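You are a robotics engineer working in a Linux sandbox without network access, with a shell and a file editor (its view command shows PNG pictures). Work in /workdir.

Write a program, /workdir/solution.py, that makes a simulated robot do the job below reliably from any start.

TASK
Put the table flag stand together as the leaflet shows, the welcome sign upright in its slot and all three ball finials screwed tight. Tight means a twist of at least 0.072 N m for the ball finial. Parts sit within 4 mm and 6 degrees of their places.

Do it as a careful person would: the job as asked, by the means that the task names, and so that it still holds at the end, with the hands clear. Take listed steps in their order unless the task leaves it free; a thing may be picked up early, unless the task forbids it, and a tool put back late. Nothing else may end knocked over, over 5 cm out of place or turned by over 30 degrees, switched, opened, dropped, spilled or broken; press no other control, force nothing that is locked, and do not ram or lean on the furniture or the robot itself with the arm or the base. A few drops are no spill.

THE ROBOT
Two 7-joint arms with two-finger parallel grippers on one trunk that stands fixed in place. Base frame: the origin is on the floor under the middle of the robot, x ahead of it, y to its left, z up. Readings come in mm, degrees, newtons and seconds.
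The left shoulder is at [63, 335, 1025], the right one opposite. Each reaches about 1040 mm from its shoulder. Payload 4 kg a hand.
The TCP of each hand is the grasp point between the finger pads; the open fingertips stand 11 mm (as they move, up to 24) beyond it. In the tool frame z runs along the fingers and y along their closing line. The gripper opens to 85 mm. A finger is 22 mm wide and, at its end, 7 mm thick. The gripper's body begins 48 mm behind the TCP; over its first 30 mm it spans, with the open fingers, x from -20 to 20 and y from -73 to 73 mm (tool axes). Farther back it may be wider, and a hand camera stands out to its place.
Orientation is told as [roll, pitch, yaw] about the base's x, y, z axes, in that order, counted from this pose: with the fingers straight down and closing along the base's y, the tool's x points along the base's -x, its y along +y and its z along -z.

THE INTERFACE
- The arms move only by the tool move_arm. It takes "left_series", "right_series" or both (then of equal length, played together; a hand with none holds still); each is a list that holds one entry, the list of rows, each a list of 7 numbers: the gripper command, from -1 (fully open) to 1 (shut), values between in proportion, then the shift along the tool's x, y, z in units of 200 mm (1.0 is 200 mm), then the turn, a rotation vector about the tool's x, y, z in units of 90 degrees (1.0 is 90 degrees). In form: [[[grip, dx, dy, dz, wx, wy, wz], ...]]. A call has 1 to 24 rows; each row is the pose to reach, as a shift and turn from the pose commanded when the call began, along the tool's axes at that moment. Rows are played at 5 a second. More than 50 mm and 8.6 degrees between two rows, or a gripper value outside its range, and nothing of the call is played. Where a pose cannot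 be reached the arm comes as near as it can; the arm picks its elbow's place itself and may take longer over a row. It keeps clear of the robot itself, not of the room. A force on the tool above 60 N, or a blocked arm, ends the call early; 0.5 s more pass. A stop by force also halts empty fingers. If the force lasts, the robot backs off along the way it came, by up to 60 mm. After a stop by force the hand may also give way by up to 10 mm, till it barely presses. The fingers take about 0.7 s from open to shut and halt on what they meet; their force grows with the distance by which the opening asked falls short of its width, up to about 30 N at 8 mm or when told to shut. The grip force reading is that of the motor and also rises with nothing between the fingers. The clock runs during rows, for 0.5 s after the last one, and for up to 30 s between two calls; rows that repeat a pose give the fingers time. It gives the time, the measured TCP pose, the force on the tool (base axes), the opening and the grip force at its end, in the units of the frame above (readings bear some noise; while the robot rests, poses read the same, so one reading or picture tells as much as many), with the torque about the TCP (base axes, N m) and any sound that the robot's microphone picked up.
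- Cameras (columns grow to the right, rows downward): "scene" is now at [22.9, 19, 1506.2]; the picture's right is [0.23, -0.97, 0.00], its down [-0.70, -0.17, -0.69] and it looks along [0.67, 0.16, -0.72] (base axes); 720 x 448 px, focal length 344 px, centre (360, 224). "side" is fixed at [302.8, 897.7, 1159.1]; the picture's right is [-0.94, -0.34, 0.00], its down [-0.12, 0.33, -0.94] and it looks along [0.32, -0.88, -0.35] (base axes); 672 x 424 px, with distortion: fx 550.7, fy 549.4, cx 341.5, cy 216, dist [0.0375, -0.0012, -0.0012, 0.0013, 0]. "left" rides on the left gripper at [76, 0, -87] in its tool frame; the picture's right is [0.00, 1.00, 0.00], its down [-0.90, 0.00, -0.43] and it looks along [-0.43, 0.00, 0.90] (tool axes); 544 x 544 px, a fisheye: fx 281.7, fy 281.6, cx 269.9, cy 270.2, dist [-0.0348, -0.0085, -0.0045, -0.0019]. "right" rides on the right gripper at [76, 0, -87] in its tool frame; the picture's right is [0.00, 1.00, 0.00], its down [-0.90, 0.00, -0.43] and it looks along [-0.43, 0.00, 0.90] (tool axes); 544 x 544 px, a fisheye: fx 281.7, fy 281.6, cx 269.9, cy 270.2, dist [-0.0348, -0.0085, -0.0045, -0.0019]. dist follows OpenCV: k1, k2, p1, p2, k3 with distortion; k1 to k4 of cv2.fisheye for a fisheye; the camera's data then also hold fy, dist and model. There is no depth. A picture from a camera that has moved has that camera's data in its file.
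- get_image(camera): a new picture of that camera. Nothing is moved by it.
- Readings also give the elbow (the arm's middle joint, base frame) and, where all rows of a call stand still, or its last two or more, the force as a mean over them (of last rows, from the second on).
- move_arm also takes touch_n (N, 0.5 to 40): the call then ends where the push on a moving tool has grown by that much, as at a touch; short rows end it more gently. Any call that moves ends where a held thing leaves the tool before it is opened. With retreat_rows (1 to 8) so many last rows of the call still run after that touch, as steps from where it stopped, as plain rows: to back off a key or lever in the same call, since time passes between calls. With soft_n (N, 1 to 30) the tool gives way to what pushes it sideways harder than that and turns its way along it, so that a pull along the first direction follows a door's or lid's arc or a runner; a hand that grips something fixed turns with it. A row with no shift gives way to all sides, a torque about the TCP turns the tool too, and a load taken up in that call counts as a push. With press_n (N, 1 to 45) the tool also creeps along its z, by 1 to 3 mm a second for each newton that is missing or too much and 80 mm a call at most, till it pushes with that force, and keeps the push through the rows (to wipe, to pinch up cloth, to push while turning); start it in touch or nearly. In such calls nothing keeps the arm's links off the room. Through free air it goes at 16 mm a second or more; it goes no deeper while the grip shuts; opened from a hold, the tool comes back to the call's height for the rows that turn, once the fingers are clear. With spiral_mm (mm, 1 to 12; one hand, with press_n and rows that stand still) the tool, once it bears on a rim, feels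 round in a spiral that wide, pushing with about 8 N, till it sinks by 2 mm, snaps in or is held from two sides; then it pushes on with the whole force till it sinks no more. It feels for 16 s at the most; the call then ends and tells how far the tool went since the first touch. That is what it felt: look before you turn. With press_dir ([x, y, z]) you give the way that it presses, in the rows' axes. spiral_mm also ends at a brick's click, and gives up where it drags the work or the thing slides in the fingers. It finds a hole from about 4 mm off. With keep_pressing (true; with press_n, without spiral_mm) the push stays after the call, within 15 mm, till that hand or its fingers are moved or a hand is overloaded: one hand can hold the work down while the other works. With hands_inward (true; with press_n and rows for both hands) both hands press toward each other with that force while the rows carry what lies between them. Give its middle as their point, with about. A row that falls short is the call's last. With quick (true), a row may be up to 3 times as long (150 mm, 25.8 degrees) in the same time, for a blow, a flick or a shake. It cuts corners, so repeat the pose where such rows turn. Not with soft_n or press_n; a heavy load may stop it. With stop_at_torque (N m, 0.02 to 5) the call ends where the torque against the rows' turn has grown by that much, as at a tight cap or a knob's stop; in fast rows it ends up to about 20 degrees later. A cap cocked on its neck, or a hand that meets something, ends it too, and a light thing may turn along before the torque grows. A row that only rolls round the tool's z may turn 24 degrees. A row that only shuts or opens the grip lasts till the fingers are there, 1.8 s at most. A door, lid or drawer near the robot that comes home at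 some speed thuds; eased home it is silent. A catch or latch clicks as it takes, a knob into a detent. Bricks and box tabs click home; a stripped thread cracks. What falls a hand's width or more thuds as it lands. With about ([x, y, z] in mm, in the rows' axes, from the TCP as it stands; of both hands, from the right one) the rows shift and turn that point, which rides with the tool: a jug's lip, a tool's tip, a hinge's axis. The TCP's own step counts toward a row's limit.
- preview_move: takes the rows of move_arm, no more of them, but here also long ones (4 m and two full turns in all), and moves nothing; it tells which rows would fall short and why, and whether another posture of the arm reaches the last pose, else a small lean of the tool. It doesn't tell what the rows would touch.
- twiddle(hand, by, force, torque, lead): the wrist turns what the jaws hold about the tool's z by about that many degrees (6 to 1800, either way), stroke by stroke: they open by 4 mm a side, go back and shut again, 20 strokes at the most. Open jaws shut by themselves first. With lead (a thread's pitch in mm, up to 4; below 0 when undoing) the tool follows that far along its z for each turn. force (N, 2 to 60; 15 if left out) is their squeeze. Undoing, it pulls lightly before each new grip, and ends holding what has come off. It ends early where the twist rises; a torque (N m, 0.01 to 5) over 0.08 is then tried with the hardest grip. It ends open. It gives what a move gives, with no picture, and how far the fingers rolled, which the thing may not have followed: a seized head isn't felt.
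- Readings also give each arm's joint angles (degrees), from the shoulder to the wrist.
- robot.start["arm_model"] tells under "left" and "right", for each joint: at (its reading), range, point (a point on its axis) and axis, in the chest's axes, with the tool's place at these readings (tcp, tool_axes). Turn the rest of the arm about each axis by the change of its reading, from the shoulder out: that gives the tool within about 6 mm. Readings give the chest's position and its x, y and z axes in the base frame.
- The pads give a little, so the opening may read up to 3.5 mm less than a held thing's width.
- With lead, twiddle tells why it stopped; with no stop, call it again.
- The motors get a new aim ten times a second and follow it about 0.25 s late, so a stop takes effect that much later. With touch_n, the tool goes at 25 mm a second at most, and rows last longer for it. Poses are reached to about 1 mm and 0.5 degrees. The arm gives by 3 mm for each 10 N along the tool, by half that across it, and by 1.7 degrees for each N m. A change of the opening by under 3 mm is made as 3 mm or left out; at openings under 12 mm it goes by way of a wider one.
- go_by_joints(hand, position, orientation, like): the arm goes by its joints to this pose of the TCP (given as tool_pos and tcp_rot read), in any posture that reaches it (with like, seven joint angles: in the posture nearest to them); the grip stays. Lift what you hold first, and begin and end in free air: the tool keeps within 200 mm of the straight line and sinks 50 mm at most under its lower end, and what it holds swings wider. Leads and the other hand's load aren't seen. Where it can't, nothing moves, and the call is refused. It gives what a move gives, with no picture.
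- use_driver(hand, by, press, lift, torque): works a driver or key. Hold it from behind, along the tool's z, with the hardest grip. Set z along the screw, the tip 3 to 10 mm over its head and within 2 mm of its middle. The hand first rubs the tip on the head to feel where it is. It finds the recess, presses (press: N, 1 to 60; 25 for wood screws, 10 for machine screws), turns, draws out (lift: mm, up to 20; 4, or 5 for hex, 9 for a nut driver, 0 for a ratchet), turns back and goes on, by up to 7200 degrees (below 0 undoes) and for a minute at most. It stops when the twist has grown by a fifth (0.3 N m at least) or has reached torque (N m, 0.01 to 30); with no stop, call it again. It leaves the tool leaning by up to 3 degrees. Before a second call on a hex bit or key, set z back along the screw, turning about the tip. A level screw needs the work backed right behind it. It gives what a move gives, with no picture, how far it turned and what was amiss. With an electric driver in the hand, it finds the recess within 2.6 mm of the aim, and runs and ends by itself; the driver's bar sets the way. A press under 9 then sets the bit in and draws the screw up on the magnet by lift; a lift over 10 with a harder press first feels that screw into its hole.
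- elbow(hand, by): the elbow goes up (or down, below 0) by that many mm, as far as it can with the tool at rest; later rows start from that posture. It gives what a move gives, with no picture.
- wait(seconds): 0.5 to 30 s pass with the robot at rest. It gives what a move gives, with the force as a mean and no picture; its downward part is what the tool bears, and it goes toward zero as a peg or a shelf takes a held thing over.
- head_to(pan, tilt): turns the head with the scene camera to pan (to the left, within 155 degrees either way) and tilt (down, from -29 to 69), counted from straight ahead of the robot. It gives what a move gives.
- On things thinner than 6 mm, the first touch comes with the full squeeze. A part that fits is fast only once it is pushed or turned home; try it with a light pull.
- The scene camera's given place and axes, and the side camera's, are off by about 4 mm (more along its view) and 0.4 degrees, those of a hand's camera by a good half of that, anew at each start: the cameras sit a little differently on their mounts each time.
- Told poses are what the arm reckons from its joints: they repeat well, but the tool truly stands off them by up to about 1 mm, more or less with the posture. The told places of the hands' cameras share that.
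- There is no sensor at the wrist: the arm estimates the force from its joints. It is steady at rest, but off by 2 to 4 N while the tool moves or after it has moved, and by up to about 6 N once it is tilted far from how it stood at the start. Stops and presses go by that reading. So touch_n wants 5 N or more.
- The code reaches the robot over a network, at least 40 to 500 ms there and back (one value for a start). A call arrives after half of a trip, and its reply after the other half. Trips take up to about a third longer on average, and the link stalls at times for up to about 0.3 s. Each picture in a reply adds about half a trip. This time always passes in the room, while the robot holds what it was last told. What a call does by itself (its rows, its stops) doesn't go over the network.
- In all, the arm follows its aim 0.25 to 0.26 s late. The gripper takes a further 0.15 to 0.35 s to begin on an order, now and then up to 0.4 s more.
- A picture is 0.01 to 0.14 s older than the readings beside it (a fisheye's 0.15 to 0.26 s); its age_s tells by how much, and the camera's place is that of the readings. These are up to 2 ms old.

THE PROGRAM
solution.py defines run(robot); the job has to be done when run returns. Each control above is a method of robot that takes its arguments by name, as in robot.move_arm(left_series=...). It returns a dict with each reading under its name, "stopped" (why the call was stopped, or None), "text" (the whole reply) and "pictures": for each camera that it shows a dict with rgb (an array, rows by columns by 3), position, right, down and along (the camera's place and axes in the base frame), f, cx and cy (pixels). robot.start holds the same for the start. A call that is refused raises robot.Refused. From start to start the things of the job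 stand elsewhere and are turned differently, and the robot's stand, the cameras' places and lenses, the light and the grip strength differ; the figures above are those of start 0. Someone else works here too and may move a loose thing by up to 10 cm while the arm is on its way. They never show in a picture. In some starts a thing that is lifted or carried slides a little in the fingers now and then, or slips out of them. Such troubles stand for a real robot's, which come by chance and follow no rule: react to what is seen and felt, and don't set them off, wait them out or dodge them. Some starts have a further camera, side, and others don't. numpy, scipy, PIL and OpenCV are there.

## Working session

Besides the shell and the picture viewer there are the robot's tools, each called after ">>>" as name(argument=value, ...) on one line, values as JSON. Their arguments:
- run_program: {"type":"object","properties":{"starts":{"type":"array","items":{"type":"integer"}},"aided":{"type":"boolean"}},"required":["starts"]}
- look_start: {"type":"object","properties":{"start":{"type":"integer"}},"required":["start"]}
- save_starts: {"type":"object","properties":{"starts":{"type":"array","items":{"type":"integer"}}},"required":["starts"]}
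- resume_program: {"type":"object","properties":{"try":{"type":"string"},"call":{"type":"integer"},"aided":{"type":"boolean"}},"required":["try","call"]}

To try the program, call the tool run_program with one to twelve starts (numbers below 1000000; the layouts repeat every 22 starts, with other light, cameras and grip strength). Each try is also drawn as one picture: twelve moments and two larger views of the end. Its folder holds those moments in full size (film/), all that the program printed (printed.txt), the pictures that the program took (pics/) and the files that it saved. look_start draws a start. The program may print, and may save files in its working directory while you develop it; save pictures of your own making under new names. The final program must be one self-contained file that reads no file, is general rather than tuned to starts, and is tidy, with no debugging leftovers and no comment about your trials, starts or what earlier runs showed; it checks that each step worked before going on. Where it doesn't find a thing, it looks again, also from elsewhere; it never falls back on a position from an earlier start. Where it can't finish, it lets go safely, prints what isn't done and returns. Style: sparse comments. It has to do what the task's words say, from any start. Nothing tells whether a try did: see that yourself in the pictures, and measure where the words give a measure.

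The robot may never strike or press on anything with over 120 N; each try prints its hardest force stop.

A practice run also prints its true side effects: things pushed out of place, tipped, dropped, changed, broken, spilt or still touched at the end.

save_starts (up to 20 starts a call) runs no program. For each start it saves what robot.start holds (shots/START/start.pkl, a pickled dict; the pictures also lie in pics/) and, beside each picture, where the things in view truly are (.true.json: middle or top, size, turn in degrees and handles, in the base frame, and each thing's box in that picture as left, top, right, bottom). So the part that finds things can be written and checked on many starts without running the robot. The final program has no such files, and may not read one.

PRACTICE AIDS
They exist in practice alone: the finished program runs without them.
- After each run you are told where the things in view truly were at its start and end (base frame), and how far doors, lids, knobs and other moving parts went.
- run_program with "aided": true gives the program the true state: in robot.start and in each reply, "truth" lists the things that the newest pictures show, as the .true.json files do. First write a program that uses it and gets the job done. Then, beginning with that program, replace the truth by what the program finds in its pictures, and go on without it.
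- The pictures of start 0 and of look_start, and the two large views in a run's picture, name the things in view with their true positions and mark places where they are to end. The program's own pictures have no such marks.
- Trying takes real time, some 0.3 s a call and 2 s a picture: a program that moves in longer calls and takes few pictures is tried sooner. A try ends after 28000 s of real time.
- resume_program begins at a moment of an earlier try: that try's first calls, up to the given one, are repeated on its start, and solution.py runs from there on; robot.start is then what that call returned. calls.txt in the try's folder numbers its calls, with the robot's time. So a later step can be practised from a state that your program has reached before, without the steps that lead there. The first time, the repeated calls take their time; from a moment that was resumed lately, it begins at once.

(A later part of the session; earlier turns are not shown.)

```bash
cd /workdir/dev && cat c_vision.py
```

```text
# ------------------------------------------------------------------ vision

AREA = vec((470, -430), (1000, 640))
# log(red / green) and log(green / blue), counted from those of the table's wood
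HUES = {"wood": (0.01, 0.05), "white": (-0.14, -0.18), "brass": (0.15, 0.58), "red": (0.75, -0.06),
        "pink": (0.28, -0.33), "blue": (-0.46, -0.5)}


def ramp(v, low, high):
    return np.clip((v - low) / (high - low), 0, 1)


def in_area(P):
    return ((P[..., :2] > AREA[0]) & (P[..., :2] < AREA[1])).all(-1)


class Picture:
    """A hand camera's picture; blockers are the robot's own boxes in it."""

    def __init__(self, data, tool, blockers):
        self.tool, self.blockers, self.told = tool, blockers, vec(*data["position"])
        self.eye, self.axes = self.told, np.column_stack([data[k] for k in ("right", "down", "along")])
        self.f, self.centre, self.dist = data["f"], vec(data["cx"], data["cy"]), data["dist"]
        self.rgb = cv2.GaussianBlur(np.float32(data["rgb"]), (0, 0), 0.7)
        r, g, b = np.log(self.rgb + 6).transpose(2, 0, 1)
        self.tones = np.dstack([r - g, g - b, g])
        self.pixels = grid(np.arange(2, self.rgb.shape[0], 4), np.arange(2, self.rgb.shape[1], 4))[:, ::-1]
        self.rays = self.ray(self.pixels)
        free = ~hidden(self.eye, self.eye + 2000 * self.rays, blockers)
        free &= np.linalg.norm(self.pixels - self.centre, axis=1) < 1.02 * self.f
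        self.open = free
        self.free = np.kron(free.reshape(self.rgb.shape[0] // 4, -1), np.ones((4, 4), bool))
        self.free[[0, -1]] = self.free[:, [0, -1]] = False
        self.maps = {}

    def bend(self, theta):
        return theta * (1 + theta ** 2 * np.polyval(self.dist[::-1], theta ** 2))

    def project(self, P):
        d = (P - self.eye) @ self.axes
        r = np.hypot(d[..., 0], d[..., 1]) + 1e-9
        theta = np.minimum(np.arctan2(r, d[..., 2]), 1.4)
        return self.centre + d[..., :2] * (self.f * self.bend(theta) / r)[..., None]

    def ray(self, uv):
        d = (uv - self.centre) / self.f
        angles = np.linspace(0, 1.4, 100)
        theta = np.interp(np.linalg.norm(d, axis=1), self.bend(angles), angles)[:, None]
        return np.hstack([unit(d) * np.sin(theta), np.cos(theta)]) @ self.axes.T

    def at_height(self, rays, z):
        return self.eye + rays * ((z - self.eye[2]) / np.minimum(rays[:, 2], -1e-3))[:, None]

    def index(self, uv):
        u, v = np.moveaxis(np.clip(np.rint(uv), 0, vec(*self.free.shape[::-1]) - 1).astype(int), -1, 0)
        return v, u

    def table_tones(self):
        tones = self.tones[self.index(self.pixels[self.open & in_area(self.at_height(self.rays, TABLE))])]
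        return tones[np.linalg.norm(tones[:, :2] - np.median(tones[:, :2], 0), axis=1) < 0.08]

    def develop(self, wood, lens_offset):
        self.eye = self.told + self.tool[:3, :3] @ lens_offset
        a, b, light = (self.tones - np.float32(wood)).transpose(2, 0, 1)
        distance = np.array([np.hypot(a - hue[0], b - hue[1]) for hue in HUES.values()])
        weight = np.exp((distance.min(0) - distance) / 0.07)
        maps = dict(zip(HUES, weight / weight.sum(0)))
        maps["white"] *= ramp(light, -0.9, -0.45)
        maps["dark"] = ramp(-light, 0.25, 0.85)
        maps["board"] = cv2.GaussianBlur(maps["wood"] * ramp(light + 3 * b, -0.4, 0.8), (0, 0), 1)
        maps["peg"] = ramp(-light, -0.4, 0.6)
        self.maps = maps

    def shade(self, colour, uv, exact=False):
        image = self.maps[colour.lstrip("-")]
        value = sample(image, uv) if exact else image[self.index(uv)]
        return 1 - value if colour[0] == "-" else value


def sample(image, uv):
    return cv2.remap(image, np.float32(uv), None, cv2.INTER_LINEAR, borderMode=cv2.BORDER_REPLICATE)


def agreement(colour, P, pictures):
    total, count = 0, 0.3
    for picture in pictures:
        uv = picture.project(P)
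        free = picture.free[picture.index(uv)]
        total, count = total + free * picture.shade(colour, uv), count + free
    return total / count


def likeness(shape, poses, pictures):
    """How well the colours at the shape's probes suit each of the poses, from 0 to 1."""
    scores = [agreement(colour, carried(poses, probes), pictures).mean(1) for colour, probes in shape.probes]
    return scores[0] ** 0.8 * np.prod(np.add(scores[1:], 0.15) / 1.15, 0) ** 0.7


def scatter(shape, poses, sigma, rng):
    """The poses, shaken about the shape's middle by sigma (x, y, z, and turns about them)."""
    noise = rng.normal(0, sigma, (len(poses), 6))
    out = poses.copy()
    out[:, :3, :3] = from_rotvec(noise[:, 3:]) @ poses[:, :3, :3]
    out[:, :3, 3] += noise[:, :3] + (poses[:, :3, :3] - out[:, :3, :3]) @ shape.middle
    return out


def guesses(shape, pictures, scenery, rng, count):
    """Resting poses that put one of the shape's probes where the pictures agree on its colour."""
    colour, probes = shape.probes[0]
    rests = np.array([pose((0, 0, TABLE + z), R) for R, z in shape.rests])
    T = scatter(shape, rests[rng.integers(len(rests), size=600)], vec(0, 0, *shape.play, shape.play[1], 0) / 2, rng)
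    pins = carried(T, probes)[np.arange(len(T)), rng.integers(len(probes), size=len(T))]
    which, spots = [np.empty(0, int)], [np.empty((0, 3))]
    for picture in pictures:
        rays = picture.rays[picture.open & (picture.shade(colour, picture.pixels) > 0.5)]
        if len(rays):
            which.append(rng.integers(len(T), size=3000))
            spots.append(picture.at_height(rays[rng.integers(len(rays), size=3000)], pins[which[-1], 2]))
    which, spots = np.concatenate(which), np.vstack(spots)
    weight = in_area(spots) * agreement(colour, spots, pictures) ** 3 * (clearance(dots(spots[:, None]), scenery, 4) > 3)
    if weight.sum() < 1:
        return NOTHING
    _, cell, crowd = np.unique(np.floor(spots / 20), axis=0, return_inverse=True, return_counts=True)
    weight /= crowd[cell] + 10
    chosen = rng.choice(len(spots), count, p=weight / weight.sum())
    turns = np.tile(np.eye(4), (count, 1, 1))
    turns[:, :3, :3], turns[:, :3, 3] = spin(Z, rng.uniform(0, 360, count)), spots[chosen]
    return turns @ shifted(T[which[chosen]], -pins[which[chosen]])


def distinct(shape, poses, scores, apart, count):
    """Indices of the best poses that differ from each other by more than apart."""
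    marks = carried(poses, shape.probes[0][1][[0, -1]])
    keep, left = [], np.argsort(-scores)
    while len(left) and len(keep) < count:
        keep.append(left[0])
        left = left[np.linalg.norm(marks[left] - marks[left[0]], axis=2).max(1) > apart]
    return keep


def climb(shape, poses, pictures, sigma, rng, count):
    """The count best distinct poses, each improved by shrinking random steps."""
    scores = likeness(shape, poses, pictures)
    for scale, keep in zip((1, 0.8, 0.6, 0.45, 0.3, 0.2, 0.12), (10, 8, 6, 4, 3, 2, 2)):
        best = distinct(shape, poses, scores, 10, keep * count)
        poses = np.repeat(poses[best], 240 // keep, 0)
        poses = scatter(shape, poses, scale * sigma * (np.arange(len(poses)) % (240 // keep) > 0)[:, None], rng)
        scores = likeness(shape, poses, pictures).reshape(len(best), -1)
        poses, scores = poses[scores.argmax(1) + scores.shape[1] * np.arange(len(best))], scores.max(1)
    return poses[distinct(shape, poses, scores, 10, count)]


def outline(shape, eye, spacing):
    """The shape's visible edges as (colour, points, tangents, outward normals) in its own frame."""
    pieces, cones, out = [*shape.solids, *shape.marks], [], []
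    for _, V in pieces:
        W = (V - eye) @ frame(V.mean(0) - eye, vec(0.6, 0.5, 0.4))
        ring = V[cv2.convexHull(np.float32(100 * W[:, :2] / np.maximum(W[:, 2:], 1)), returnPoints=False).ravel()]
        edge = np.roll(ring, -1, 0) - ring
        cones.append((ring, edge, np.cross(edge, unit(ring - eye))))
    for i, ((colour, _), (ring, edge, normal)) in enumerate(zip(pieces, cones)):
        length = np.linalg.norm(normal, axis=1) + 1e-9
        ends = np.cumsum(length)
        at = np.arange(spacing / 2, ends[-1], spacing)
        k = np.searchsorted(ends, at)
        P, N = ring[k] + edge[k] * (1 - (ends[k] - at) / length[k])[:, None], unit(normal[k])
        keep = ~hidden(eye, P, shape.boxes[[c != colour or i >= len(shape.solids) for c, _ in shape.solids]])
        for j, (c, _) in enumerate(shape.solids):
            if c == colour and j != i:
                keep &= ((P + 0.5 * N - eye) @ cones[j][2].T > 0).any(1)
        if keep.any():
            out.append((colour, P[keep], unit(edge[k][keep]), N[keep]))
    return out


def edges(picture, part, blockers, reach):
    """Rows of (point, pixels per mm across the edge, pixels to the edge found, its strength)."""
    eye = apply(inv(part.T), picture.eye)
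    steps = np.arange(-reach - 2, reach + 2.01, 0.5)
    rows = [np.empty((0, 8))]
    for colour, P, T, N in outline(part.shape, eye, 3.5 * norm(eye - part.shape.middle) / picture.f):
        P, T, N = apply(part.T, P), T @ part.T[:3, :3].T, N @ part.T[:3, :3].T
        uv = picture.project(P)
        seen = picture.free[picture.index(uv)] & ~hidden(picture.eye, P, blockers) & (P[:, 2] > TABLE - 3)
        if not seen.any():
            continue
        P, T, N, uv = P[seen], T[seen], N[seen], uv[seen]
        across = unit((picture.project(P + 0.1 * T) - uv) @ [[0, 1], [-1, 0]])
        gain = 10 * ((picture.project(P + 0.1 * N) - uv) * across).sum(1, keepdims=True)
        line = uv[:, None] + steps[:, None] * (across * np.sign(gain))[:, None]
        rgb, shade = sample(picture.rgb, line), picture.shade(colour, line, True)
        contrast = np.linalg.norm(rgb[:, 2:-4] - rgb[:, 4:-2], axis=2) / (rgb.mean((1, 2))[:, None] + 30)
        response = np.sqrt(contrast) * np.clip(0.2 + shade[:, :-6] - shade[:, 6:], 0, 1)
        k = 1 + (response[:, 1:-1] / (1 + (steps[4:-4] / (1.5 * reach)) ** 2)).argmax(1)
        before, peak, after = (response[np.arange(len(P)), k + d] for d in (-1, 0, 1))
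        offset = steps[k + 3] + 0.25 * np.clip((after - before) / (2 * peak - before - after + 1e-6), -1, 1)
        strength = np.minimum(peak / 0.3, 1) * (peak >= np.maximum(before, after))
        rows.append(np.column_stack([P, N * np.abs(gain), offset, strength]))
    return np.vstack(rows)


def fit(parts, priors, pictures, scenery, reaches=(9, 6, 4, 3, 2, 2), camera_play=0.7):
    """Fits the parts' poses to the edges; a prior is (frame, sigma along and about its axes).

    Returns, for each part and picture, how many edge points were in view and how well they matched.
    """
    starts, n = [part.T for part in parts], 6 * len(parts)
    sigma = np.concatenate([s for _, s in priors] + [[camera_play] * 3 * len(pictures)]) + 1e-3
    x, eyes = np.zeros(len(sigma)), [picture.eye for picture in pictures]
    for reach in reaches:
        found, J = [], []
        for i, (part, (F, _)) in enumerate(zip(parts, priors)):
            others = [scenery] + [other.boxes for other in parts if other is not part]
            for j, picture in enumerate(pictures):
                rows = edges(picture, part, np.concatenate(others + [picture.blockers]), reach)
                lever = rows[:, :3] - apply(F, x[6 * i:6 * i + 3])
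                A = np.zeros((len(rows), len(x)))
                A[:, 6 * i:6 * i + 3] = rows[:, 3:6] @ F[:3, :3]
                A[:, 6 * i + 3:6 * i + 6] = np.radians(np.cross(lever, rows[:, 3:6]) @ F[:3, :3])
                A[:, n + 3 * j:n + 3 * j + 3] = -rows[:, 3:6]
                found.append(rows[:, 6:])
                J.append(A)
        J, (offset, strength) = np.vstack(J), np.vstack(found).T
        step = np.zeros(len(x))
        for scale in np.geomspace(reach, reach / 3, 5):
            weight = strength ** 2 / (1 + ((offset - J @ step) / scale) ** 2) ** 2 / 1.5 ** 2
            step = np.linalg.solve((J.T * weight) @ J + np.diag(sigma ** -2), J.T @ (weight * offset) - x / sigma ** 2)
        x += step
        for i, (part, (F, _)) in enumerate(zip(parts, priors)):
            part.T = F @ pose(x[6 * i:6 * i + 3], from_rotvec(x[6 * i + 3:6 * i + 6])) @ inv(F) @ starts[i]
        for j, picture in enumerate(pictures):
            picture.eye = eyes[j] + x[n + 3 * j:n + 3 * j + 3]
    for picture, eye in zip(pictures, eyes):
        picture.eye = eye
    match = np.split(strength / (1 + (offset - J @ step) ** 4), np.cumsum([len(f) for f in found])[:-1])
    shape = (len(parts), len(pictures))
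    return np.reshape([len(m) for m in match], shape), np.reshape([m.sum() for m in match], shape)


def resting(part, slack=1.0):
    lift, tilt = part.shape.play
    return pose(part.middle), vec(10, 10, lift * slack, tilt * slack, tilt * slack, 15)


def presence(part, pictures, scenery):
    """The share of the part's unhidden probes that show its colour; 1 if too few are in view."""
    colour, probes = part.shape.probes[0]
    P, shades = apply(part.T, probes), []
    for picture in pictures:
        uv = picture.project(P)
        seen = picture.free[picture.index(uv)] & ~hidden(picture.eye, P, scenery)
        nearby = [picture.shade(colour, uv[seen] + d) for d in grid((-3, 0, 3), (-3, 0, 3))]
        shades += list(np.max(nearby, 0))
    return np.mean(shades) if len(shades) >= 0.7 * len(probes) else 1.0


def search(shape, pictures, scenery, rng, count=1, slack=1.0, hints=()):
    """Where such parts rest on the table, as (quality, pose), the best first."""
    lift, tilt = np.multiply(shape.play, slack)
    poses = guesses(shape, pictures, scenery, rng, 5000)
    found = []
    if len(poses):
        for T in [*climb(shape, poses, pictures, vec(6, 6, lift, tilt, tilt, 12), rng, 2 + 2 * count), *hints]:
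            part = Part("", shape, T)
            near = sorted(pictures, key=lambda p: norm(p.eye - part.middle))[:6]
            seen, matched = fit([part], [resting(part, slack)], near, scenery, (5, 3, 2, 2))
            quality = matched.sum() / (seen.sum() + 15) * likeness(shape, part.T[None], near)[0]
            if clearance(dots(part.middle[None, None]), scenery, 1)[0] > -2:
                found.append((np.sqrt(quality), part))
    best = []
    for quality, part in sorted(found, key=lambda f: -f[0]):
        if all(norm(part.middle - apply(T, shape.middle)) > 15 for _, T in best):
            best.append((quality, part.T))
    return best


def slid(part, grip, pictures, rng):
    """The held part's best pose by its colours, if it has slid or turned between the pads."""
    best, sigma = part.T, vec(7, 0, 7, 0, 20, 0)
    for scale in (1, 0.5, 0.25):
        noise = rng.normal(0, scale * sigma, (300, 6))
        moves = np.tile(np.eye(4), (300, 1, 1))
        moves[1:, :3, :3], moves[1:, :3, 3] = from_rotvec(noise[1:, 3:]), noise[1:, :3]
        poses = grip @ moves @ inv(grip) @ best
        best = poses[likeness(part.shape, poses, pictures).argmax()]
    return best


def lens_offset(pictures, opening):
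    """How far the camera sits off its told place, from where it sees the open fingers' pads."""
    pads = Shape([("dark", vec((-11, 0, 0), (8, 0, 0), (-11, 0, -30)) + (0, side * opening / 2, fingertip(opening)))
                  for side in (1, -1)])
    rows = []
    for picture in map(copy.copy, pictures):
        picture.blockers, picture.free = NOTHING, np.ones_like(picture.free)
        part = Part("", pads, picture.tool)
        _, matched = fit([part], [(picture.tool, vec(5, 5, 5, 0, 0, 0))], [picture], NOTHING, (12, 8, 5, 3, 2, 2), 0)
        rows.append((matched.sum(), *-(inv(picture.tool) @ part.T)[:3, 3]))
    return np.median(sorted(rows)[len(rows) // 3:], 0)[1:]
```

```bash
cd /workdir/dev && cat d_motion.py e_scene.py
```

```text
# ------------------------------------------------------------------ motion

class Trouble(Exception):
    pass


class Arm:
    def __init__(self, rig, side):
        self.rig, self.side = rig, side
        self.out = 1 if side == "left" else -1
        self.chain = Chain(rig.now["arm_model"][side], vec(*rig.now["chest position"]))
        self.grip = grip_for(self.opening)
        self.load = self.grasps = self.way_out = None

    @property
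    def T(self):
        R = Rotation.from_euler("xyz", self.rig.now[self.side + "_tcp_rot"], degrees=True)
        return pose(self.rig.now[self.side + "_tool_pos"], R.as_matrix() @ DOWN)

    @property
    def q(self):
        return vec(*self.rig.now[self.side + "_joint angles"])

    @property
    def opening(self):
        return max(0.0, self.rig.now[self.side + "_opening"])

    @property
    def other(self):
        return self.rig.arms[self.side == "left"]

    def boxes(self, T=None, q=None, opening=None):
        """The hand's and the links' boxes, as they stand or at another posture."""
        T, q = (self.T, self.q) if T is None else (T, q)
        joints = self.chain.forward(q[None])[2][0, 1::2]
        links = [placed(pose(a, frame(b - a, Z + 0.01)), box((-48, 48), (-48, 48), (-45, norm(b - a) + 45)))
                 for a, b in zip(joints, joints[1:])]
        return np.concatenate([placed(T, hand_boxes(self.opening if opening is None else opening)), *links])

    def link_room(self, q, boxes):
        shoulder, elbow, wrist = self.chain.forward(q)[2][:, 1::2, None].transpose(1, 0, 2, 3)
        t = np.linspace(0, 1, 7)[:, None]
        P = np.concatenate([elbow + 0.6 * t * (shoulder - elbow), elbow + t * (wrist - elbow)], 1)
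        return clearance(np.pad(P, ((0, 0), (0, 0), (0, 1)), constant_values=52), boxes)

    def poses(self, q):
        p, R = self.chain.forward(q)[:2]
        T = np.tile(np.eye(4), (len(q), 1, 1))
        T[:, :3, :3], T[:, :3, 3] = R, p
        return T

    def strain(self, T):
        """A cost for how far the arm must stretch to each pose; infinite out of its reach."""
        d = np.linalg.norm(backed(T, self.chain.hand)[..., :3, 3] - self.chain.shoulder, axis=-1)
        spare = self.chain.upper + self.chain.fore - 13 - d
        return np.where((d > 360) & (spare > 0), np.maximum(0, 1.5 - spare / 20), np.inf)

    def postures(self, path, boxes):
        """Postures at the path's first pose from which the rest can be followed, best first."""
        start = q = self.chain.postures(path[0])
        margin, room = np.full(len(q), 180.0), np.full(len(q), 180.0)
        for T in path:
            if not len(q):
                break
            q, err = self.chain.refine(q, T, 5)
            margin = np.minimum(margin, self.chain.margin(q))
            room = np.minimum(room, self.link_room(q, boxes))
            good = (err < 1) & (margin > 7) & (room > 8)
            start, q, margin, room = start[good], q[good], margin[good], room[good]
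        if not len(q):
            return start
        elbow = self.chain.forward(start)[2][:, 3]
        cost = (0.1 * np.abs(start - self.q).sum(1) + 3 * np.maximum(0, 30 - margin) - room
                - 0.08 * elbow[:, 2] + 0.2 * np.maximum(0, 230 - self.out * elbow[:, 1]))
        return start[np.argsort(cost)]

    def route(self, goal, boxes, rng):
        """Joint waypoints to goal: the straight way, or one bowed upward and back."""
        spheres = np.vstack([hand_beads(self.opening), beads(placed(inv(self.T), self.load.boxes) if self.load else [])])

        def room(q):
            T = self.poses(q)
            over_table = T[:, 0, 3] - AREA[0, 0] - 40 if self.load else np.full(len(q), np.inf)
            return np.minimum.reduce([clearance(carried(T, spheres), boxes), self.link_room(q, boxes), over_table])

        ends = room(np.array([self.q, goal])) - 1.5
        for i in range(50):
            way = [self.q, goal]
            if i:
                first, last = rng.choice([0, 0.15, 0.3], 2)
                q = self.q + vec(first, 0.5, 1 - last)[:, None] * (goal - self.q)
                T = self.poses(q)
                bow = rng.uniform((-1, -0.5, 0.3), (0.4, 0.5, 1)) * min(40 + 12 * i, 260)
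                T[:, :3, 3] += bow + rng.normal(0, i, (3, 3))
                q[1] += rng.normal(0, max(0, i - 15), 7)
                q = np.clip(self.chain.refine(q, T, 4)[0], self.chain.low + 5, self.chain.high - 5)
                way = [self.q, *q, goal]
            q = np.vstack([np.linspace(a, b, int(np.abs(b - a).max() / 2) + 3) for a, b in zip(way, way[1:])])
            tcp = self.chain.forward(q)[0]
            need = np.minimum.reduce([np.full(len(q), 18.0)] + [
                end + 0.12 * np.linalg.norm(tcp - at, axis=1) for end, at in zip(ends, tcp[[0, -1]])])
            if (room(q[::4]) >= need[::4]).all() and (room(q) >= need).all():
                return way
        return None

    def travel(self, postures, boxes):
        rng = np.random.default_rng(len(postures))
        for goal in postures[:4]:
            way = self.route(goal, boxes, rng)
            try:
                if way:
                    for a, b in zip(way, way[1:]):
                        self.by_joints(a, b)
                    return True
            except self.rig.robot.Refused:
                continue
        return False

    def by_joints(self, a, b):
        tcp = self.chain.forward(np.linspace(a, b, 9))[0]
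        if (np.linalg.norm(tcp - np.linspace(tcp[0], tcp[-1], 9), axis=1).max() > 110
                or tcp[:, 2].min() < tcp[[0, -1], 2].min() - 25):
            self.by_joints(a, (a + b) / 2)
            return self.by_joints((a + b) / 2, b)
        T = self.poses(b[None])[0]
        angles = Rotation.from_matrix(T[:3, :3] @ DOWN).as_euler("xyz", degrees=True)
        self.rig.call("go_by_joints", hand=self.side, position=T[:3, 3].tolist(),
                      orientation=angles.tolist(), like=b.tolist())

    def play(self, steps, **options):
        """One call through (pose, grip) steps, counted from where the tool stands; True at a touch."""
        back = inv(self.T)
        rows = [[float(v) for v in (grip, *(back @ T)[:3, 3] / 200, *rotvec((back @ T)[:3, :3]) / 90)]
                for T, grip in steps]
        self.grip = steps[-1][1]
        stopped = self.rig.call("move_arm", **{self.side + "_series": [rows]}, **options)["stopped"]
        if not stopped and max(gap(self.T, steps[-1][0])) > 8:
            raise Trouble(f"the {self.side} arm fell short")
        return bool(stopped)

    def follow(self, T, step=20.0, **options):
        A = self.T
        shift, turn = gap(A, T)
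        n = int(max(shift / step, turn / 6)) + 1
        steps = [(blend(A, T, (i + 1) / n), self.grip) for i in range(n)]
        return any(self.play(steps[i:i + 24], **options) for i in range(0, n, 24))

    def feel(self, T, force=6.0):
        """Moves toward T until something is in the way, and gives the millimetres left."""
        start, left = self.T, np.inf
        while self.follow(T, 4, touch_n=force):
            left, before = gap(self.T, T)[0], left
            if left < 2.5 or left > before - 1.5:
                return left
            self.follow(shifted(self.T, 2.5 * unit(start[:3, 3] - T[:3, 3])))
        return 0.0

    def open_to(self, opening):
        if abs(grip_for(opening) - self.grip) > 0.01:
            self.play([(self.T, grip_for(opening))])


def grip_for(opening):
    return float(np.clip(1 - 2 * opening / 85, -1, 1))


class Rig:
    def __init__(self, robot):
        self.robot, self.now = robot, dict(robot.start)
        self.arms = [Arm(self, side) for side in HANDS]

    def call(self, name, **arguments):
        reply = getattr(self.robot, name)(**arguments)
        self.now.update(reply)
        stopped = reply.get("stopped")
        if stopped and ("touch_n" not in arguments or "left the tool" in stopped):
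            raise Trouble(stopped)
        return reply


# ----------------------------------------------------------------- looking

LENS, SIGHT = vec(76, 0, -87), unit(vec(-0.43, 0, 0.903))
VIEWS = np.array([pose(R=tool_down(way + camera, lean, way)) for way in range(0, 360, 30)
                  for lean in range(0, 91, 15) for camera in ((0, 90, 180, 270) if lean else (0,))])
TABLETOP = box((AREA[0, 0], 1500), (-1500, 700), (TABLE - 40, TABLE - 1))
SURROUNDS = np.array([box((-200, 110), (-250, 250), (0, 1560)), box((AREA[1, 0], 1500), (-1500, 700), (TABLE, 1100)),
                      box((AREA[0, 0], 1500), (-1500, AREA[0, 1] - 20), (TABLE, TABLE + 50))])
UNSEEN = np.array([box(*AREA.T, (TABLE, 925)), box((860, 1000), AREA[:, 1], (TABLE, 1020))])


def aimed(T, target, distance):
    """The poses T, shifted so that the hand camera looks at target from that distance."""
    return shifted(T, target - T[..., :3, :3] @ (LENS + distance * SIGHT) - T[..., :3, 3])


class Scene(Rig):
    """What is known of the things on the table, and the looks that keep it true."""

    def __init__(self, robot):
        super().__init__(robot)
        self.rng = np.random.default_rng(0)
        self.daring = 0.0
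        self.cameras = {}
        self.leaflet, self.base, self.sign = Part("leaflet", LEAFLET), Part("base", BASE), Part("welcome sign", SIGN)
        self.masts = [Part("tall mast", TALL_MAST), Part("short mast", SHORT_MAST), Part("short mast", SHORT_MAST)]
        self.flags = [Part("pink flag", PINK_FLAG), Part("red flag", RED_FLAG), Part("white flag", WHITE_FLAG)]
        self.finials = [Part("ball finial", FINIAL) for _ in range(3)]
        self.holders = [Part("sign holder", SIGN_HOLDER), Part("mast holder", MAST_HOLDER),
                        Part("flag holder", FLAG_HOLDER)]
        self.pieces = [self.sign, *self.masts, *self.flags, *self.finials]
        self.parts = [self.leaflet, self.base, *self.pieces, *self.holders]

    def scenery(self, *ignored):
        return np.concatenate([NOTHING] + [part.boxes for part in self.parts if part not in ignored])

    def obstacles(self, arm, *ignored):
        unseen = NOTHING if self.cameras and self.base.local is not None else UNSEEN
        return np.concatenate([[TABLETOP], SURROUNDS, unseen, self.scenery(arm.load, *ignored), arm.other.boxes()])

    def ranked(self, costs, count):
        """Indices of the cheapest choices, shuffled a little once a step has failed."""
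        order = np.argsort(costs + self.daring * self.rng.normal(size=len(costs)))[:count]
        return order[np.isfinite(costs[order])]

    def reach(self, arm, path):
        """Brings the arm to the path's first pose, in a posture that can follow the rest."""
        boxes = self.obstacles(arm)
        return arm.travel(arm.postures(path, boxes), boxes)

    def park(self, arm):
        rests = [pose((560, arm.out * 330, 1020) if arm.load else (430, arm.out * 450, 1050), tool_down(way, 10))
                 for way in (0, -60 * arm.out, 60 * arm.out)]
        if not any(max(gap(arm.T, T)) < 10 for T in rests) and not any(self.reach(arm, [T]) for T in rests):
            raise Trouble(f"the {arm.side} arm finds no way back")

    def snap(self, arm):
        self.call("wait", seconds=0.5)
        data = self.robot.get_image(camera=arm.side)["pictures"][arm.side]
        picture = Picture(data, arm.T, np.concatenate([arm.boxes(), arm.other.boxes()]))
        if arm in self.cameras:
            picture.develop(*self.cameras[arm])
        return picture

    def look(self, arm, points, slope, distance, others=(), ignored=(), keep_clear=NOTHING):
        """A picture of the points, from about that slope and from another side than the others."""
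        target = points.mean(0)
        T = np.concatenate([aimed(VIEWS, target, distance * k) for k in (1, 1.25, 1.6)])
        way = T[:, :3, :3] @ SIGHT
        eyes = T[:, :3, 3] + T[:, :3, :3] @ LENS
        cost = (arm.strain(T) + 3 * np.linalg.norm(eyes - target, axis=1) / distance
                + np.abs(np.degrees(np.arcsin(-way[:, 2])) - slope) / 15
                + np.linalg.norm(T[:, :3, :3] - arm.T[:3, :3], axis=(1, 2)) / 3)
        for picture in others:
            cost += 5 * np.abs(way @ unit(target - picture.eye)) ** 2
        near = self.ranked(cost, 300)
        boxes = np.concatenate([self.obstacles(arm), keep_clear])
        near = near[clearance(carried(T[near], hand_beads(85)), boxes, 20) > 15][:80]
        screens = np.concatenate([self.scenery(*ignored), arm.other.boxes()])
        cost = cost[near] + [10 * hidden(eyes[i], points, np.concatenate([screens, placed(T[i], hand_boxes(85))])).mean()
                             for i in near]
        for i in near[self.ranked(cost, 15)]:
            if arm.travel(arm.postures([T[i]], boxes), boxes):
                arm.open_to(85)
                return [self.snap(arm)]
        return []

    def nearer_arm(self, part):
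        return self.arms[int(part.middle[1] < 0)]

    def close_ups(self, part, slopes=(70, 45)):
        points = apply(part.T, part.shape.probes[0][1])
        distance = 150 + 0.5 * np.ptp(part.shape.corners, axis=0).max()
        pictures = []
        for arm in (self.nearer_arm(part), self.nearer_arm(part).other):
            if not arm.load and len(pictures) < len(slopes):
                self.park(arm.other)
                for slope in slopes[len(pictures):]:
                    pictures += self.look(arm, points, slope, distance, pictures, [part])
        if not pictures:
            raise Trouble(f"there is no view of the {part.name}")
        return pictures

    def examine(self, part):
        """Finds a loose part anew from close by; False if it isn't to be seen there."""
        pictures = self.close_ups(part)
        found = search(part.shape, pictures, self.scenery(part, *self.guests(part)), self.rng, 1, 1.5, [part.T])
        if not found or found[0][0] < 0.3:
            return False
        moved = norm(apply(found[0][1], part.shape.middle) - part.middle) > 15
        part.T = found[0][1]
        self.place_holders()
        if moved:
            return self.examine(part)
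        self.last_look = pictures
        return True

    def guests(self, host):
        return [part for guest in self.pieces if guest.host is host for part in (guest, *self.guests(guest))]

    def missing(self, pictures):
        """The parts that these pictures do not show where they are believed to be."""
        return [part for part in (self.base, *self.pieces)
                if part.local is None or presence(part, pictures, self.scenery(part)) < 0.2]

    def place_holders(self):
        def standing(part):
            return part.local is not None and not part.host and part.T[2, 2] > 0.9

        if standing(self.sign):
            self.holders[0].T = pose((*self.sign.T[:2, 3], TABLE), frame(Z, self.sign.T[:3, 0]))
        if all(map(standing, self.masts)):
            feet = np.array([mast.T[:3, 3] for mast in self.masts])
            line = np.linalg.svd(feet - feet.mean(0))[2][0]
            self.holders[1].T = pose((*feet.mean(0)[:2], TABLE), frame(Z, line))

    def overview(self):
        pictures, again = [], bool(self.cameras)
        for arm in self.arms:
            if arm.load:
                continue
            self.park(arm.other)
            own, rows = [], (420, 200) if arm.out > 0 else (-240, -20)
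            for x, y, R in [(x, y, R) for x, R, order in ((740, tool_down(0, 25), 1), (590, tool_down(0, 25), -1),
                                                          (600, tool_down(180, 12, 0), 1)) for y in rows[::order]]:
                shake = again * self.rng.uniform(-1, 1, 3)
                if self.reach(arm, [aimed(pose(R=rot(Z, 35 * shake[2]) @ R), (x, y, TABLE + 10) + shake * (40, 70, 0), 350)]):
                    arm.open_to(85)
                    own.append(self.snap(arm))
            if own and arm not in self.cameras:
                wood = np.median(np.vstack([picture.table_tones() for picture in own]), 0)
                for picture in own:
                    picture.develop(wood, np.zeros(3))
                self.cameras[arm] = wood, lens_offset(own, 85)
                for picture in own:
                    picture.develop(*self.cameras[arm])
            pictures += own
        return pictures

    def survey(self):
        """Looks the table over and finds everything that lies loose on it."""
        pictures, doubtful = self.overview(), []
        loose = [part for part in (self.leaflet, self.base, *self.pieces, self.holders[2]) if not part.host]
        while loose:
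            kind = [part for part in loose if part.shape is loose[0].shape]
            later = loose + [guest for part in loose for guest in self.guests(part)]
            found = search(kind[0].shape, pictures, self.scenery(*later), self.rng, len(kind))
            for part, (quality, T) in zip(kind, found + [(0, None)] * len(kind)):
                loose.remove(part)
                if quality > 0.12 or not self.guests(part):
                    part.local = T if quality > 0.12 else None
                if quality < 0.4 and part in self.pieces and part.local is not None:
                    doubtful.append(part)
            if kind[0] is self.base and self.base.local is not None:
                for part in self.missing(pictures):
                    if part.host in self.parts:
                        part.host = part.local = None
                        loose.append(part)
            self.place_holders()
        for part in doubtful:
            if not self.examine(part):
                part.local = None
```

```bash
cd /workdir/dev && cat f_handling.py
```

```text
# ------------------------------------------------------ picking and placing

AWAY, LIFT, HOVER = 45.0, 45.0, 8.0


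class Goal:
    """The poses (seats) that a part may take on a host, and how deep it goes in at entry."""

    def __init__(self, host, seats, costs=0.0, depth=0.0, entry=()):
        self.host, self.seats, self.depth, self.entry = host, np.array(seats), depth, entry
        self.costs = np.zeros(len(seats)) + costs

    @property
    def T(self):
        return self.host.T if self.host else np.eye(4)

    @property
    def up(self):
        return self.T[:3, 2]

    def offset(self, part):
        """From the nearest seat: how far the part's leading end is aside and above, and its tilt."""
        local = inv(self.T) @ part.T
        seat = self.seats[np.linalg.norm(self.seats[:, :3, :3] - local[:3, :3], axis=(1, 2)).argmin()]
        end = apply(inv(seat), np.mean(self.entry, 0) - self.depth * Z)
        off = apply(local, end) - apply(seat, end)
        return norm(off[:2]), off[2], angle(local[:3, 2], seat[:3, 2])


def crowding(stations, opening, boxes):
    """A cost for how tightly the hand fits through each row of poses; infinite where it doesn't."""
    def room(spheres, obstacles, enough):
        spheres = carried(stations.reshape(-1, 4, 4), spheres)
        return clearance(spheres, obstacles, enough).reshape(stations.shape[:2]).min(1)

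    fingers, palm = room(finger_beads(opening), boxes, 5), room(palm_beads(opening), [TABLETOP, *boxes], 16)
    fits = (fingers > 0.6) & (palm > 4) & (room(finger_beads(opening), [TABLETOP], 1) > 0.3)
    return np.where(fits, (5 - fingers) / 2 + (16 - palm) / 6, np.inf)


def with_retreat(T):
    return np.stack([backed(T, d) for d in np.linspace(0, AWAY, 4)], -3)


def lifted(T):
    return shifted(T, LIFT * Z)


class Handler(Scene):
    def pinches(self, arm, part, grasps, ignored):
        """Tool poses that can take the part where it is, raised off what it rests on, with their costs."""
        boxes = np.concatenate([SURROUNDS, self.scenery(part, *ignored)])
        T = part.T @ grasps.T
        keep = np.isfinite(arm.strain(shifted(T, 3 * Z))) & (T[:, 2, 2] < 0.05)
        T, cost, depth = T[keep], grasps.cost[keep], grasps.depth[keep]
        up = unit(Z - T[:, 2, 1:2] * T[:, :3, 1])
        bite = -depth * (up * T[:, :3, 2]).sum(1) + 11 * np.abs((up * T[:, :3, 0]).sum(1))
        fingers = np.vstack([finger_beads(grasps.opening), finger_beads(grasps.width)[-16:]])
        near = [TABLETOP, *(B for B in boxes if clearance(dots(part.middle[None, None]), [B], 100)[0] < 100)]
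        tight = np.arange(len(T))
        while len(tight):
            tight = tight[(clearance(carried(T[tight], fingers), near, 1) < 0.8) & (bite[tight] >= grasps.bite)]
            T[tight] = shifted(T[tight], 0.5 * up[tight])
            bite[tight] -= 0.5
        keep = bite >= grasps.bite
        T, cost = T[keep], cost[keep] + 4 * grasps.bite / bite[keep]
        stations = np.concatenate([with_retreat(T), shifted(T, LIFT / 2 * Z)[:, None], lifted(T)[:, None]], 1)
        cost += arm.strain(stations).max(1) + crowding(stations, grasps.opening, boxes)
        order = self.ranked(cost, 60)
        return T[order], cost[order]

    def placings(self, arm, part, holds, costs, opening, goal, ignored=(), stay=0.0):
        """The best (cost, hold, seat) for the part, held with the tool at one of holds in its frame."""
        seats = goal.T @ goal.seats
        own = clearance(carried(seats, beads(part.shape.boxes)), self.scenery(part, goal.host, *ignored), 4)
        hold, seat = grid(np.arange(len(holds)), np.flatnonzero(own > 0)).T
        T = seats[seat] @ holds[hold]
        rises = [shifted(T, k * (goal.depth + 2 * HOVER) * goal.up)[:, None] for k in (0.3, 0.6, 1)]
        stations = np.concatenate([with_retreat(T), *rises], 1)
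        outward = (unit(T[:, :3, 3] - arm.chain.shoulder) * T[:, :3, 2])[:, :2].sum(1)
        cost = (costs[hold] + goal.costs[seat] + (4 - own[seat]) / 2 + arm.strain(stations).max(1) - outward
                + stay * np.linalg.norm(T[:, :3, :3] - arm.T[:3, :3], axis=(1, 2)))
        order = self.ranked(cost, 400)
        boxes = np.concatenate([SURROUNDS, self.scenery(part, *ignored)])
        cost = cost[order] + crowding(stations[order], opening, boxes)
        return [(cost[i], hold[order[i]], seat[order[i]]) for i in self.ranked(cost, 25)]

    def can_follow(self, arm, path):
        return len(arm.postures(path, np.concatenate([[TABLETOP], SURROUNDS, self.scenery(arm.load)]))) > 0

    def plan(self, part, goal, ignored=()):
        """The best (arm, grasps, tool pose, seat) to take the part to the goal, or None."""
        options = []
        for arm in self.arms:
            for grasps in part.shape.grasps:
                T, costs = self.pinches(arm, part, grasps, ignored)
                holds = inv(part.T) @ T
                for cost, hold, seat in self.placings(arm, part, holds, costs, grasps.opening, goal, ignored):
                    options.append((cost, arm, grasps, T[hold], seat))
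        for i in self.ranked(np.array([option[0] for option in options]), 60):
            _, arm, grasps, T, seat = options[i]
            end = goal.T @ goal.seats[seat] @ inv(part.T) @ T
            if (self.can_follow(arm, [backed(T, AWAY), T, lifted(T)])
                    and self.can_follow(arm, self.way_in(end, goal))):
                return arm, grasps, T, seat
        return None

    @staticmethod
    def way_in(T, goal):
        return [shifted(T, (goal.depth + HOVER) * goal.up), T, backed(T, AWAY)]

    def approach(self, arm, path, opening):
        """Goes to the start of a straight way toward a grasp."""
        arm.open_to(opening)
        if not self.reach(arm, [backed(path[0], AWAY), *path]):
            raise Trouble(f"the {arm.side} arm finds no way there")

    def close_in(self, arm, T, width, shut=0.0):
        arm.follow(backed(T, AWAY))
        arm.way_out = arm.opening
        if arm.feel(T) > 3:
            raise Trouble("something is in the fingers' way")
        arm.open_to(shut)
        if not width - 4 < arm.opening < width + 2.5:
            raise Trouble(f"the fingers closed to {arm.opening:.0f} mm")

    def let_go(self, arm):
        """Opens the hand as wide as it came in and draws it back."""
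        if arm.way_out is not None:
            arm.open_to(arm.way_out)
            arm.way_out = arm.load = None
            arm.feel(backed(arm.T, AWAY), 12)

    def pick(self, part, arm, grasps, T):
        self.park(arm.other)
        self.approach(arm, [T, lifted(T)], grasps.opening)
        before, contact = part.T, backed(T, -15)[:3, 3]
        pictures, scenery = [self.snap(arm)], self.scenery(part)
        if presence(part, pictures, scenery) < 0.3:
            raise Trouble(f"the {part.name} has moved")
        fit([part], [(pose(contact), vec(2.5, 2.5, 0.3, 0.5, 0.5, 4))], pictures, scenery, (7, 5, 3, 2, 2), 0)
        change = part.T @ inv(before)
        shift = (apply(change, contact) - contact) * (1, 1, 0)
        T = shifted(turned(T, rot(Z, rotvec(change[:3, :3])[2]), contact), shift)
        self.close_in(arm, T, grasps.width, grasps.shut)
        part.hand_to(arm)
        arm.load, arm.grasps = part, grasps
        arm.follow(lifted(arm.T), 8)
        self.fit_load(arm, [self.snap(arm)])

    def fit_load(self, arm, pictures, host=None):
        """Finds how the part sits in the hand, and with it where the host is."""
        part, scenery = arm.load, self.scenery(arm.load, host)
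        if arm.opening < arm.grasps.width - 4:
            raise Trouble(f"the {part.name} has left the tool")
        grip = backed(arm.T, -15)
        parts, priors = [part], [(grip, vec(2.5, 0.7, 2.5, 3, 10, 3))]
        if host:
            parts, priors = [host, part], [self.prior(host), *priors]
        before = [p.T for p in parts]
        starts = [part.T, slid(part, grip, pictures, self.rng)]
        results = []
        for start in starts:
            for p, T in zip(parts, before[:-1] + [start]):
                p.T = T
            seen, matched = fit(parts, priors, pictures, scenery)
            results.append((matched.sum() - 0.15 * seen.sum(), [p.T for p in parts]))
        for p, T in zip(parts, results[int(results[1][0] > 1.1 * results[0][0] + 3)][1]):
            p.T = T
        if presence(part, pictures, self.scenery(part)) < 0.3:
            raise Trouble(f"the {part.name} has left the tool")
        if host and presence(host, pictures, self.scenery(host)) < 0.3:
            raise Trouble(f"the {host.name} has moved")

    def prior(self, part):
        """How far a part of the stand may be from where it is believed to be."""
        if part is self.base:
            return part.T, vec(3, 3, 1, 0.1, 0.1, 1.5)
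        if part in self.masts:
            return part.T @ pose((0, 0, 15)), vec(1.5, 1.5, 1, 2, 2, 0)
        return part.T, vec(2, 2, 2, 3, 3, 0 if part in self.finials else 10)

    def carry(self, arm, goal):
        """Brings the held part over the goal; True if it had to go by the joints."""
        holds = inv(arm.load.local)[None]
        for _, _, seat in self.placings(arm, arm.load, holds, np.zeros(1), arm.grasps.opening, goal, stay=self.staying):
            path = self.way_in(goal.T @ goal.seats[seat] @ holds[0], goal)
            self.seat = seat
            if max(gap(arm.T, path[0])) < 20:
                arm.follow(path[0], 5)
                return False
            self.park(arm.other)
            if self.reach(arm, path):
                return True
        raise Trouble(f"the {arm.load.name} can't be placed as it is held")

    def insert(self, arm, goal):
        part, helper = arm.load, arm.other
        self.staying, viewed = 0.0, False

        def watch():
            pictures = [self.snap(arm)] + ([self.snap(helper)] if viewed else [])
            points = np.vstack([apply(goal.T, goal.entry) + rise * goal.up for rise in (1.5, 5)])
            screens = np.concatenate([self.scenery(), arm.boxes()])
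            own = pictures if hidden(pictures[0].eye, points, screens).mean() < 0.5 else []
            if not viewed:
                path = np.concatenate([placed(T, hand_boxes(arm.grasps.opening)) for T in self.way_in(at(0), goal)])
                for _ in range(2 - len(own)):
                    new = self.look(helper, points, 20 if goal.host in self.masts else 40, 150, own, keep_clear=path)
                    own, pictures = own + new, pictures + new
            self.fit_load(arm, pictures, goal.host)

        def at(height):
            return shifted(goal.T @ goal.seats[self.seat], height * goal.up) @ inv(part.local)

        for _ in range(7):
            viewed &= not self.carry(arm, goal)
            watch()
            self.staying, viewed = 4.0, True
            if max(gap(arm.T, at(goal.depth + HOVER))) > 3:
                continue
            arm.follow(at(goal.depth + 4), 3)
            part_way = max(goal.depth - 14, -1)
            arm.feel(at(part_way))
            watch()
            aside, above, tilt = goal.offset(part)
            if aside < 1.8 and tilt < 6 and above < max(part_way, 0) + min(goal.depth / 2, 3):
                if part_way < 0 or arm.feel(at(-1)) < 6:
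                    part.hand_to(goal.host)
                    part.local = goal.seats[self.seat]
                    self.let_go(arm)
                    return self.confirm(part, goal, [self.snap(arm), self.snap(helper)])
            arm.follow(shifted(arm.T, (goal.depth + HOVER - goal.offset(part)[1]) * goal.up), 5)
        raise Trouble(f"the {part.name} doesn't go in")

    def confirm(self, part, goal, pictures):
        """Checks in the pictures that a placed part sits in its seat."""
        parts = [goal.host, part]
        fit(parts, [self.prior(p) for p in parts], pictures, self.scenery(*parts))
        aside, above, tilt = goal.offset(part)
        if presence(part, pictures, self.scenery(part)) < 0.3 or aside > 3 or above > 3 or tilt > 7:
            part.hand_to(None)
            raise Trouble(f"the {part.name} isn't in its place")

    def free_spots(self, part):
        """Places on the open table for the part, as it lies now but turned any way."""
        spots = dots(grid(np.arange(550, 700, 20), np.arange(-300, 460, 20), (TABLE + 10,)))[:, None]
        room = clearance(spots, self.scenery(part), 110)
        cost = -room / 15 + np.linalg.norm(spots[:, 0, :3] - part.middle, axis=1) / 200
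        seats, costs = [], []
        for i in self.ranked(cost, 8):
            for yaw in range(0, 360, 30):
                R = rot(Z, yaw) @ part.T[:3, :3]
                foot = vec(*(R @ part.shape.middle)[:2], (part.shape.corners @ R[2]).min() - 1.5)
                seats.append(pose(vec(*spots[i, 0, :2], TABLE) - foot, R))
                costs.append(cost[i])
        return np.array(seats), np.array(costs)

    def put_down(self, arm, goal):
        part, self.staying = arm.load, 0.0
        self.carry(arm, goal)
        arm.feel(goal.seats[self.seat] @ inv(part.local))
        part.hand_to(None)
        self.let_go(arm)

    def set_aside(self, part, goal=None):
        """Moves a loose part to open table; with a goal, to where it can be taken there from."""
        seats, costs = self.free_spots(part)
        here = part.T
        for _ in range(12):
            plan = self.plan(part, Goal(None, seats, costs, 15))
            if not plan:
                break
            part.T = seats[plan[3]]
            useful = not goal or self.plan(part, goal)
            part.T = here
            if useful:
                self.pick(part, *plan[:3])
                self.put_down(plan[0], Goal(None, seats[plan[3], None], depth=15))
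                return True
            costs[plan[3] % 12::12] += 3
        return False

    def fetch(self, part, goal):
        """Picks the part up so that it can go to the goal, after clearing the way if need be."""
        for _ in range(4):
            self.find(part)
            plan = self.plan(part, goal)
            if plan:
                return self.pick(part, *plan[:3])
            ends = part.middle, apply(goal.T, goal.seats[0, :3, 3])
            near = [other for other in self.flags + self.finials if other is not part and not other.host
                    and other.local is not None and min(norm(other.middle - end) for end in ends) < 130]
            hindrances = (other for other in near if self.plan(part, goal, [other]))
            if not (any(self.find(other) and self.set_aside(other) for other in hindrances)
                    or self.set_aside(part, goal)):
                break
        raise Trouble(f"there is no grasp for the {part.name}")

    def find(self, part):
        for _ in range(3):
            if part.local is not None and self.examine(part):
                if not [other for other in self.missing(self.last_look) if other.local is not None]:
                    return True
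                self.survey()
                if part.local is not None and self.examine(part):
                    return True
            self.survey()
        raise Trouble(f"the {part.name} isn't to be found")
```

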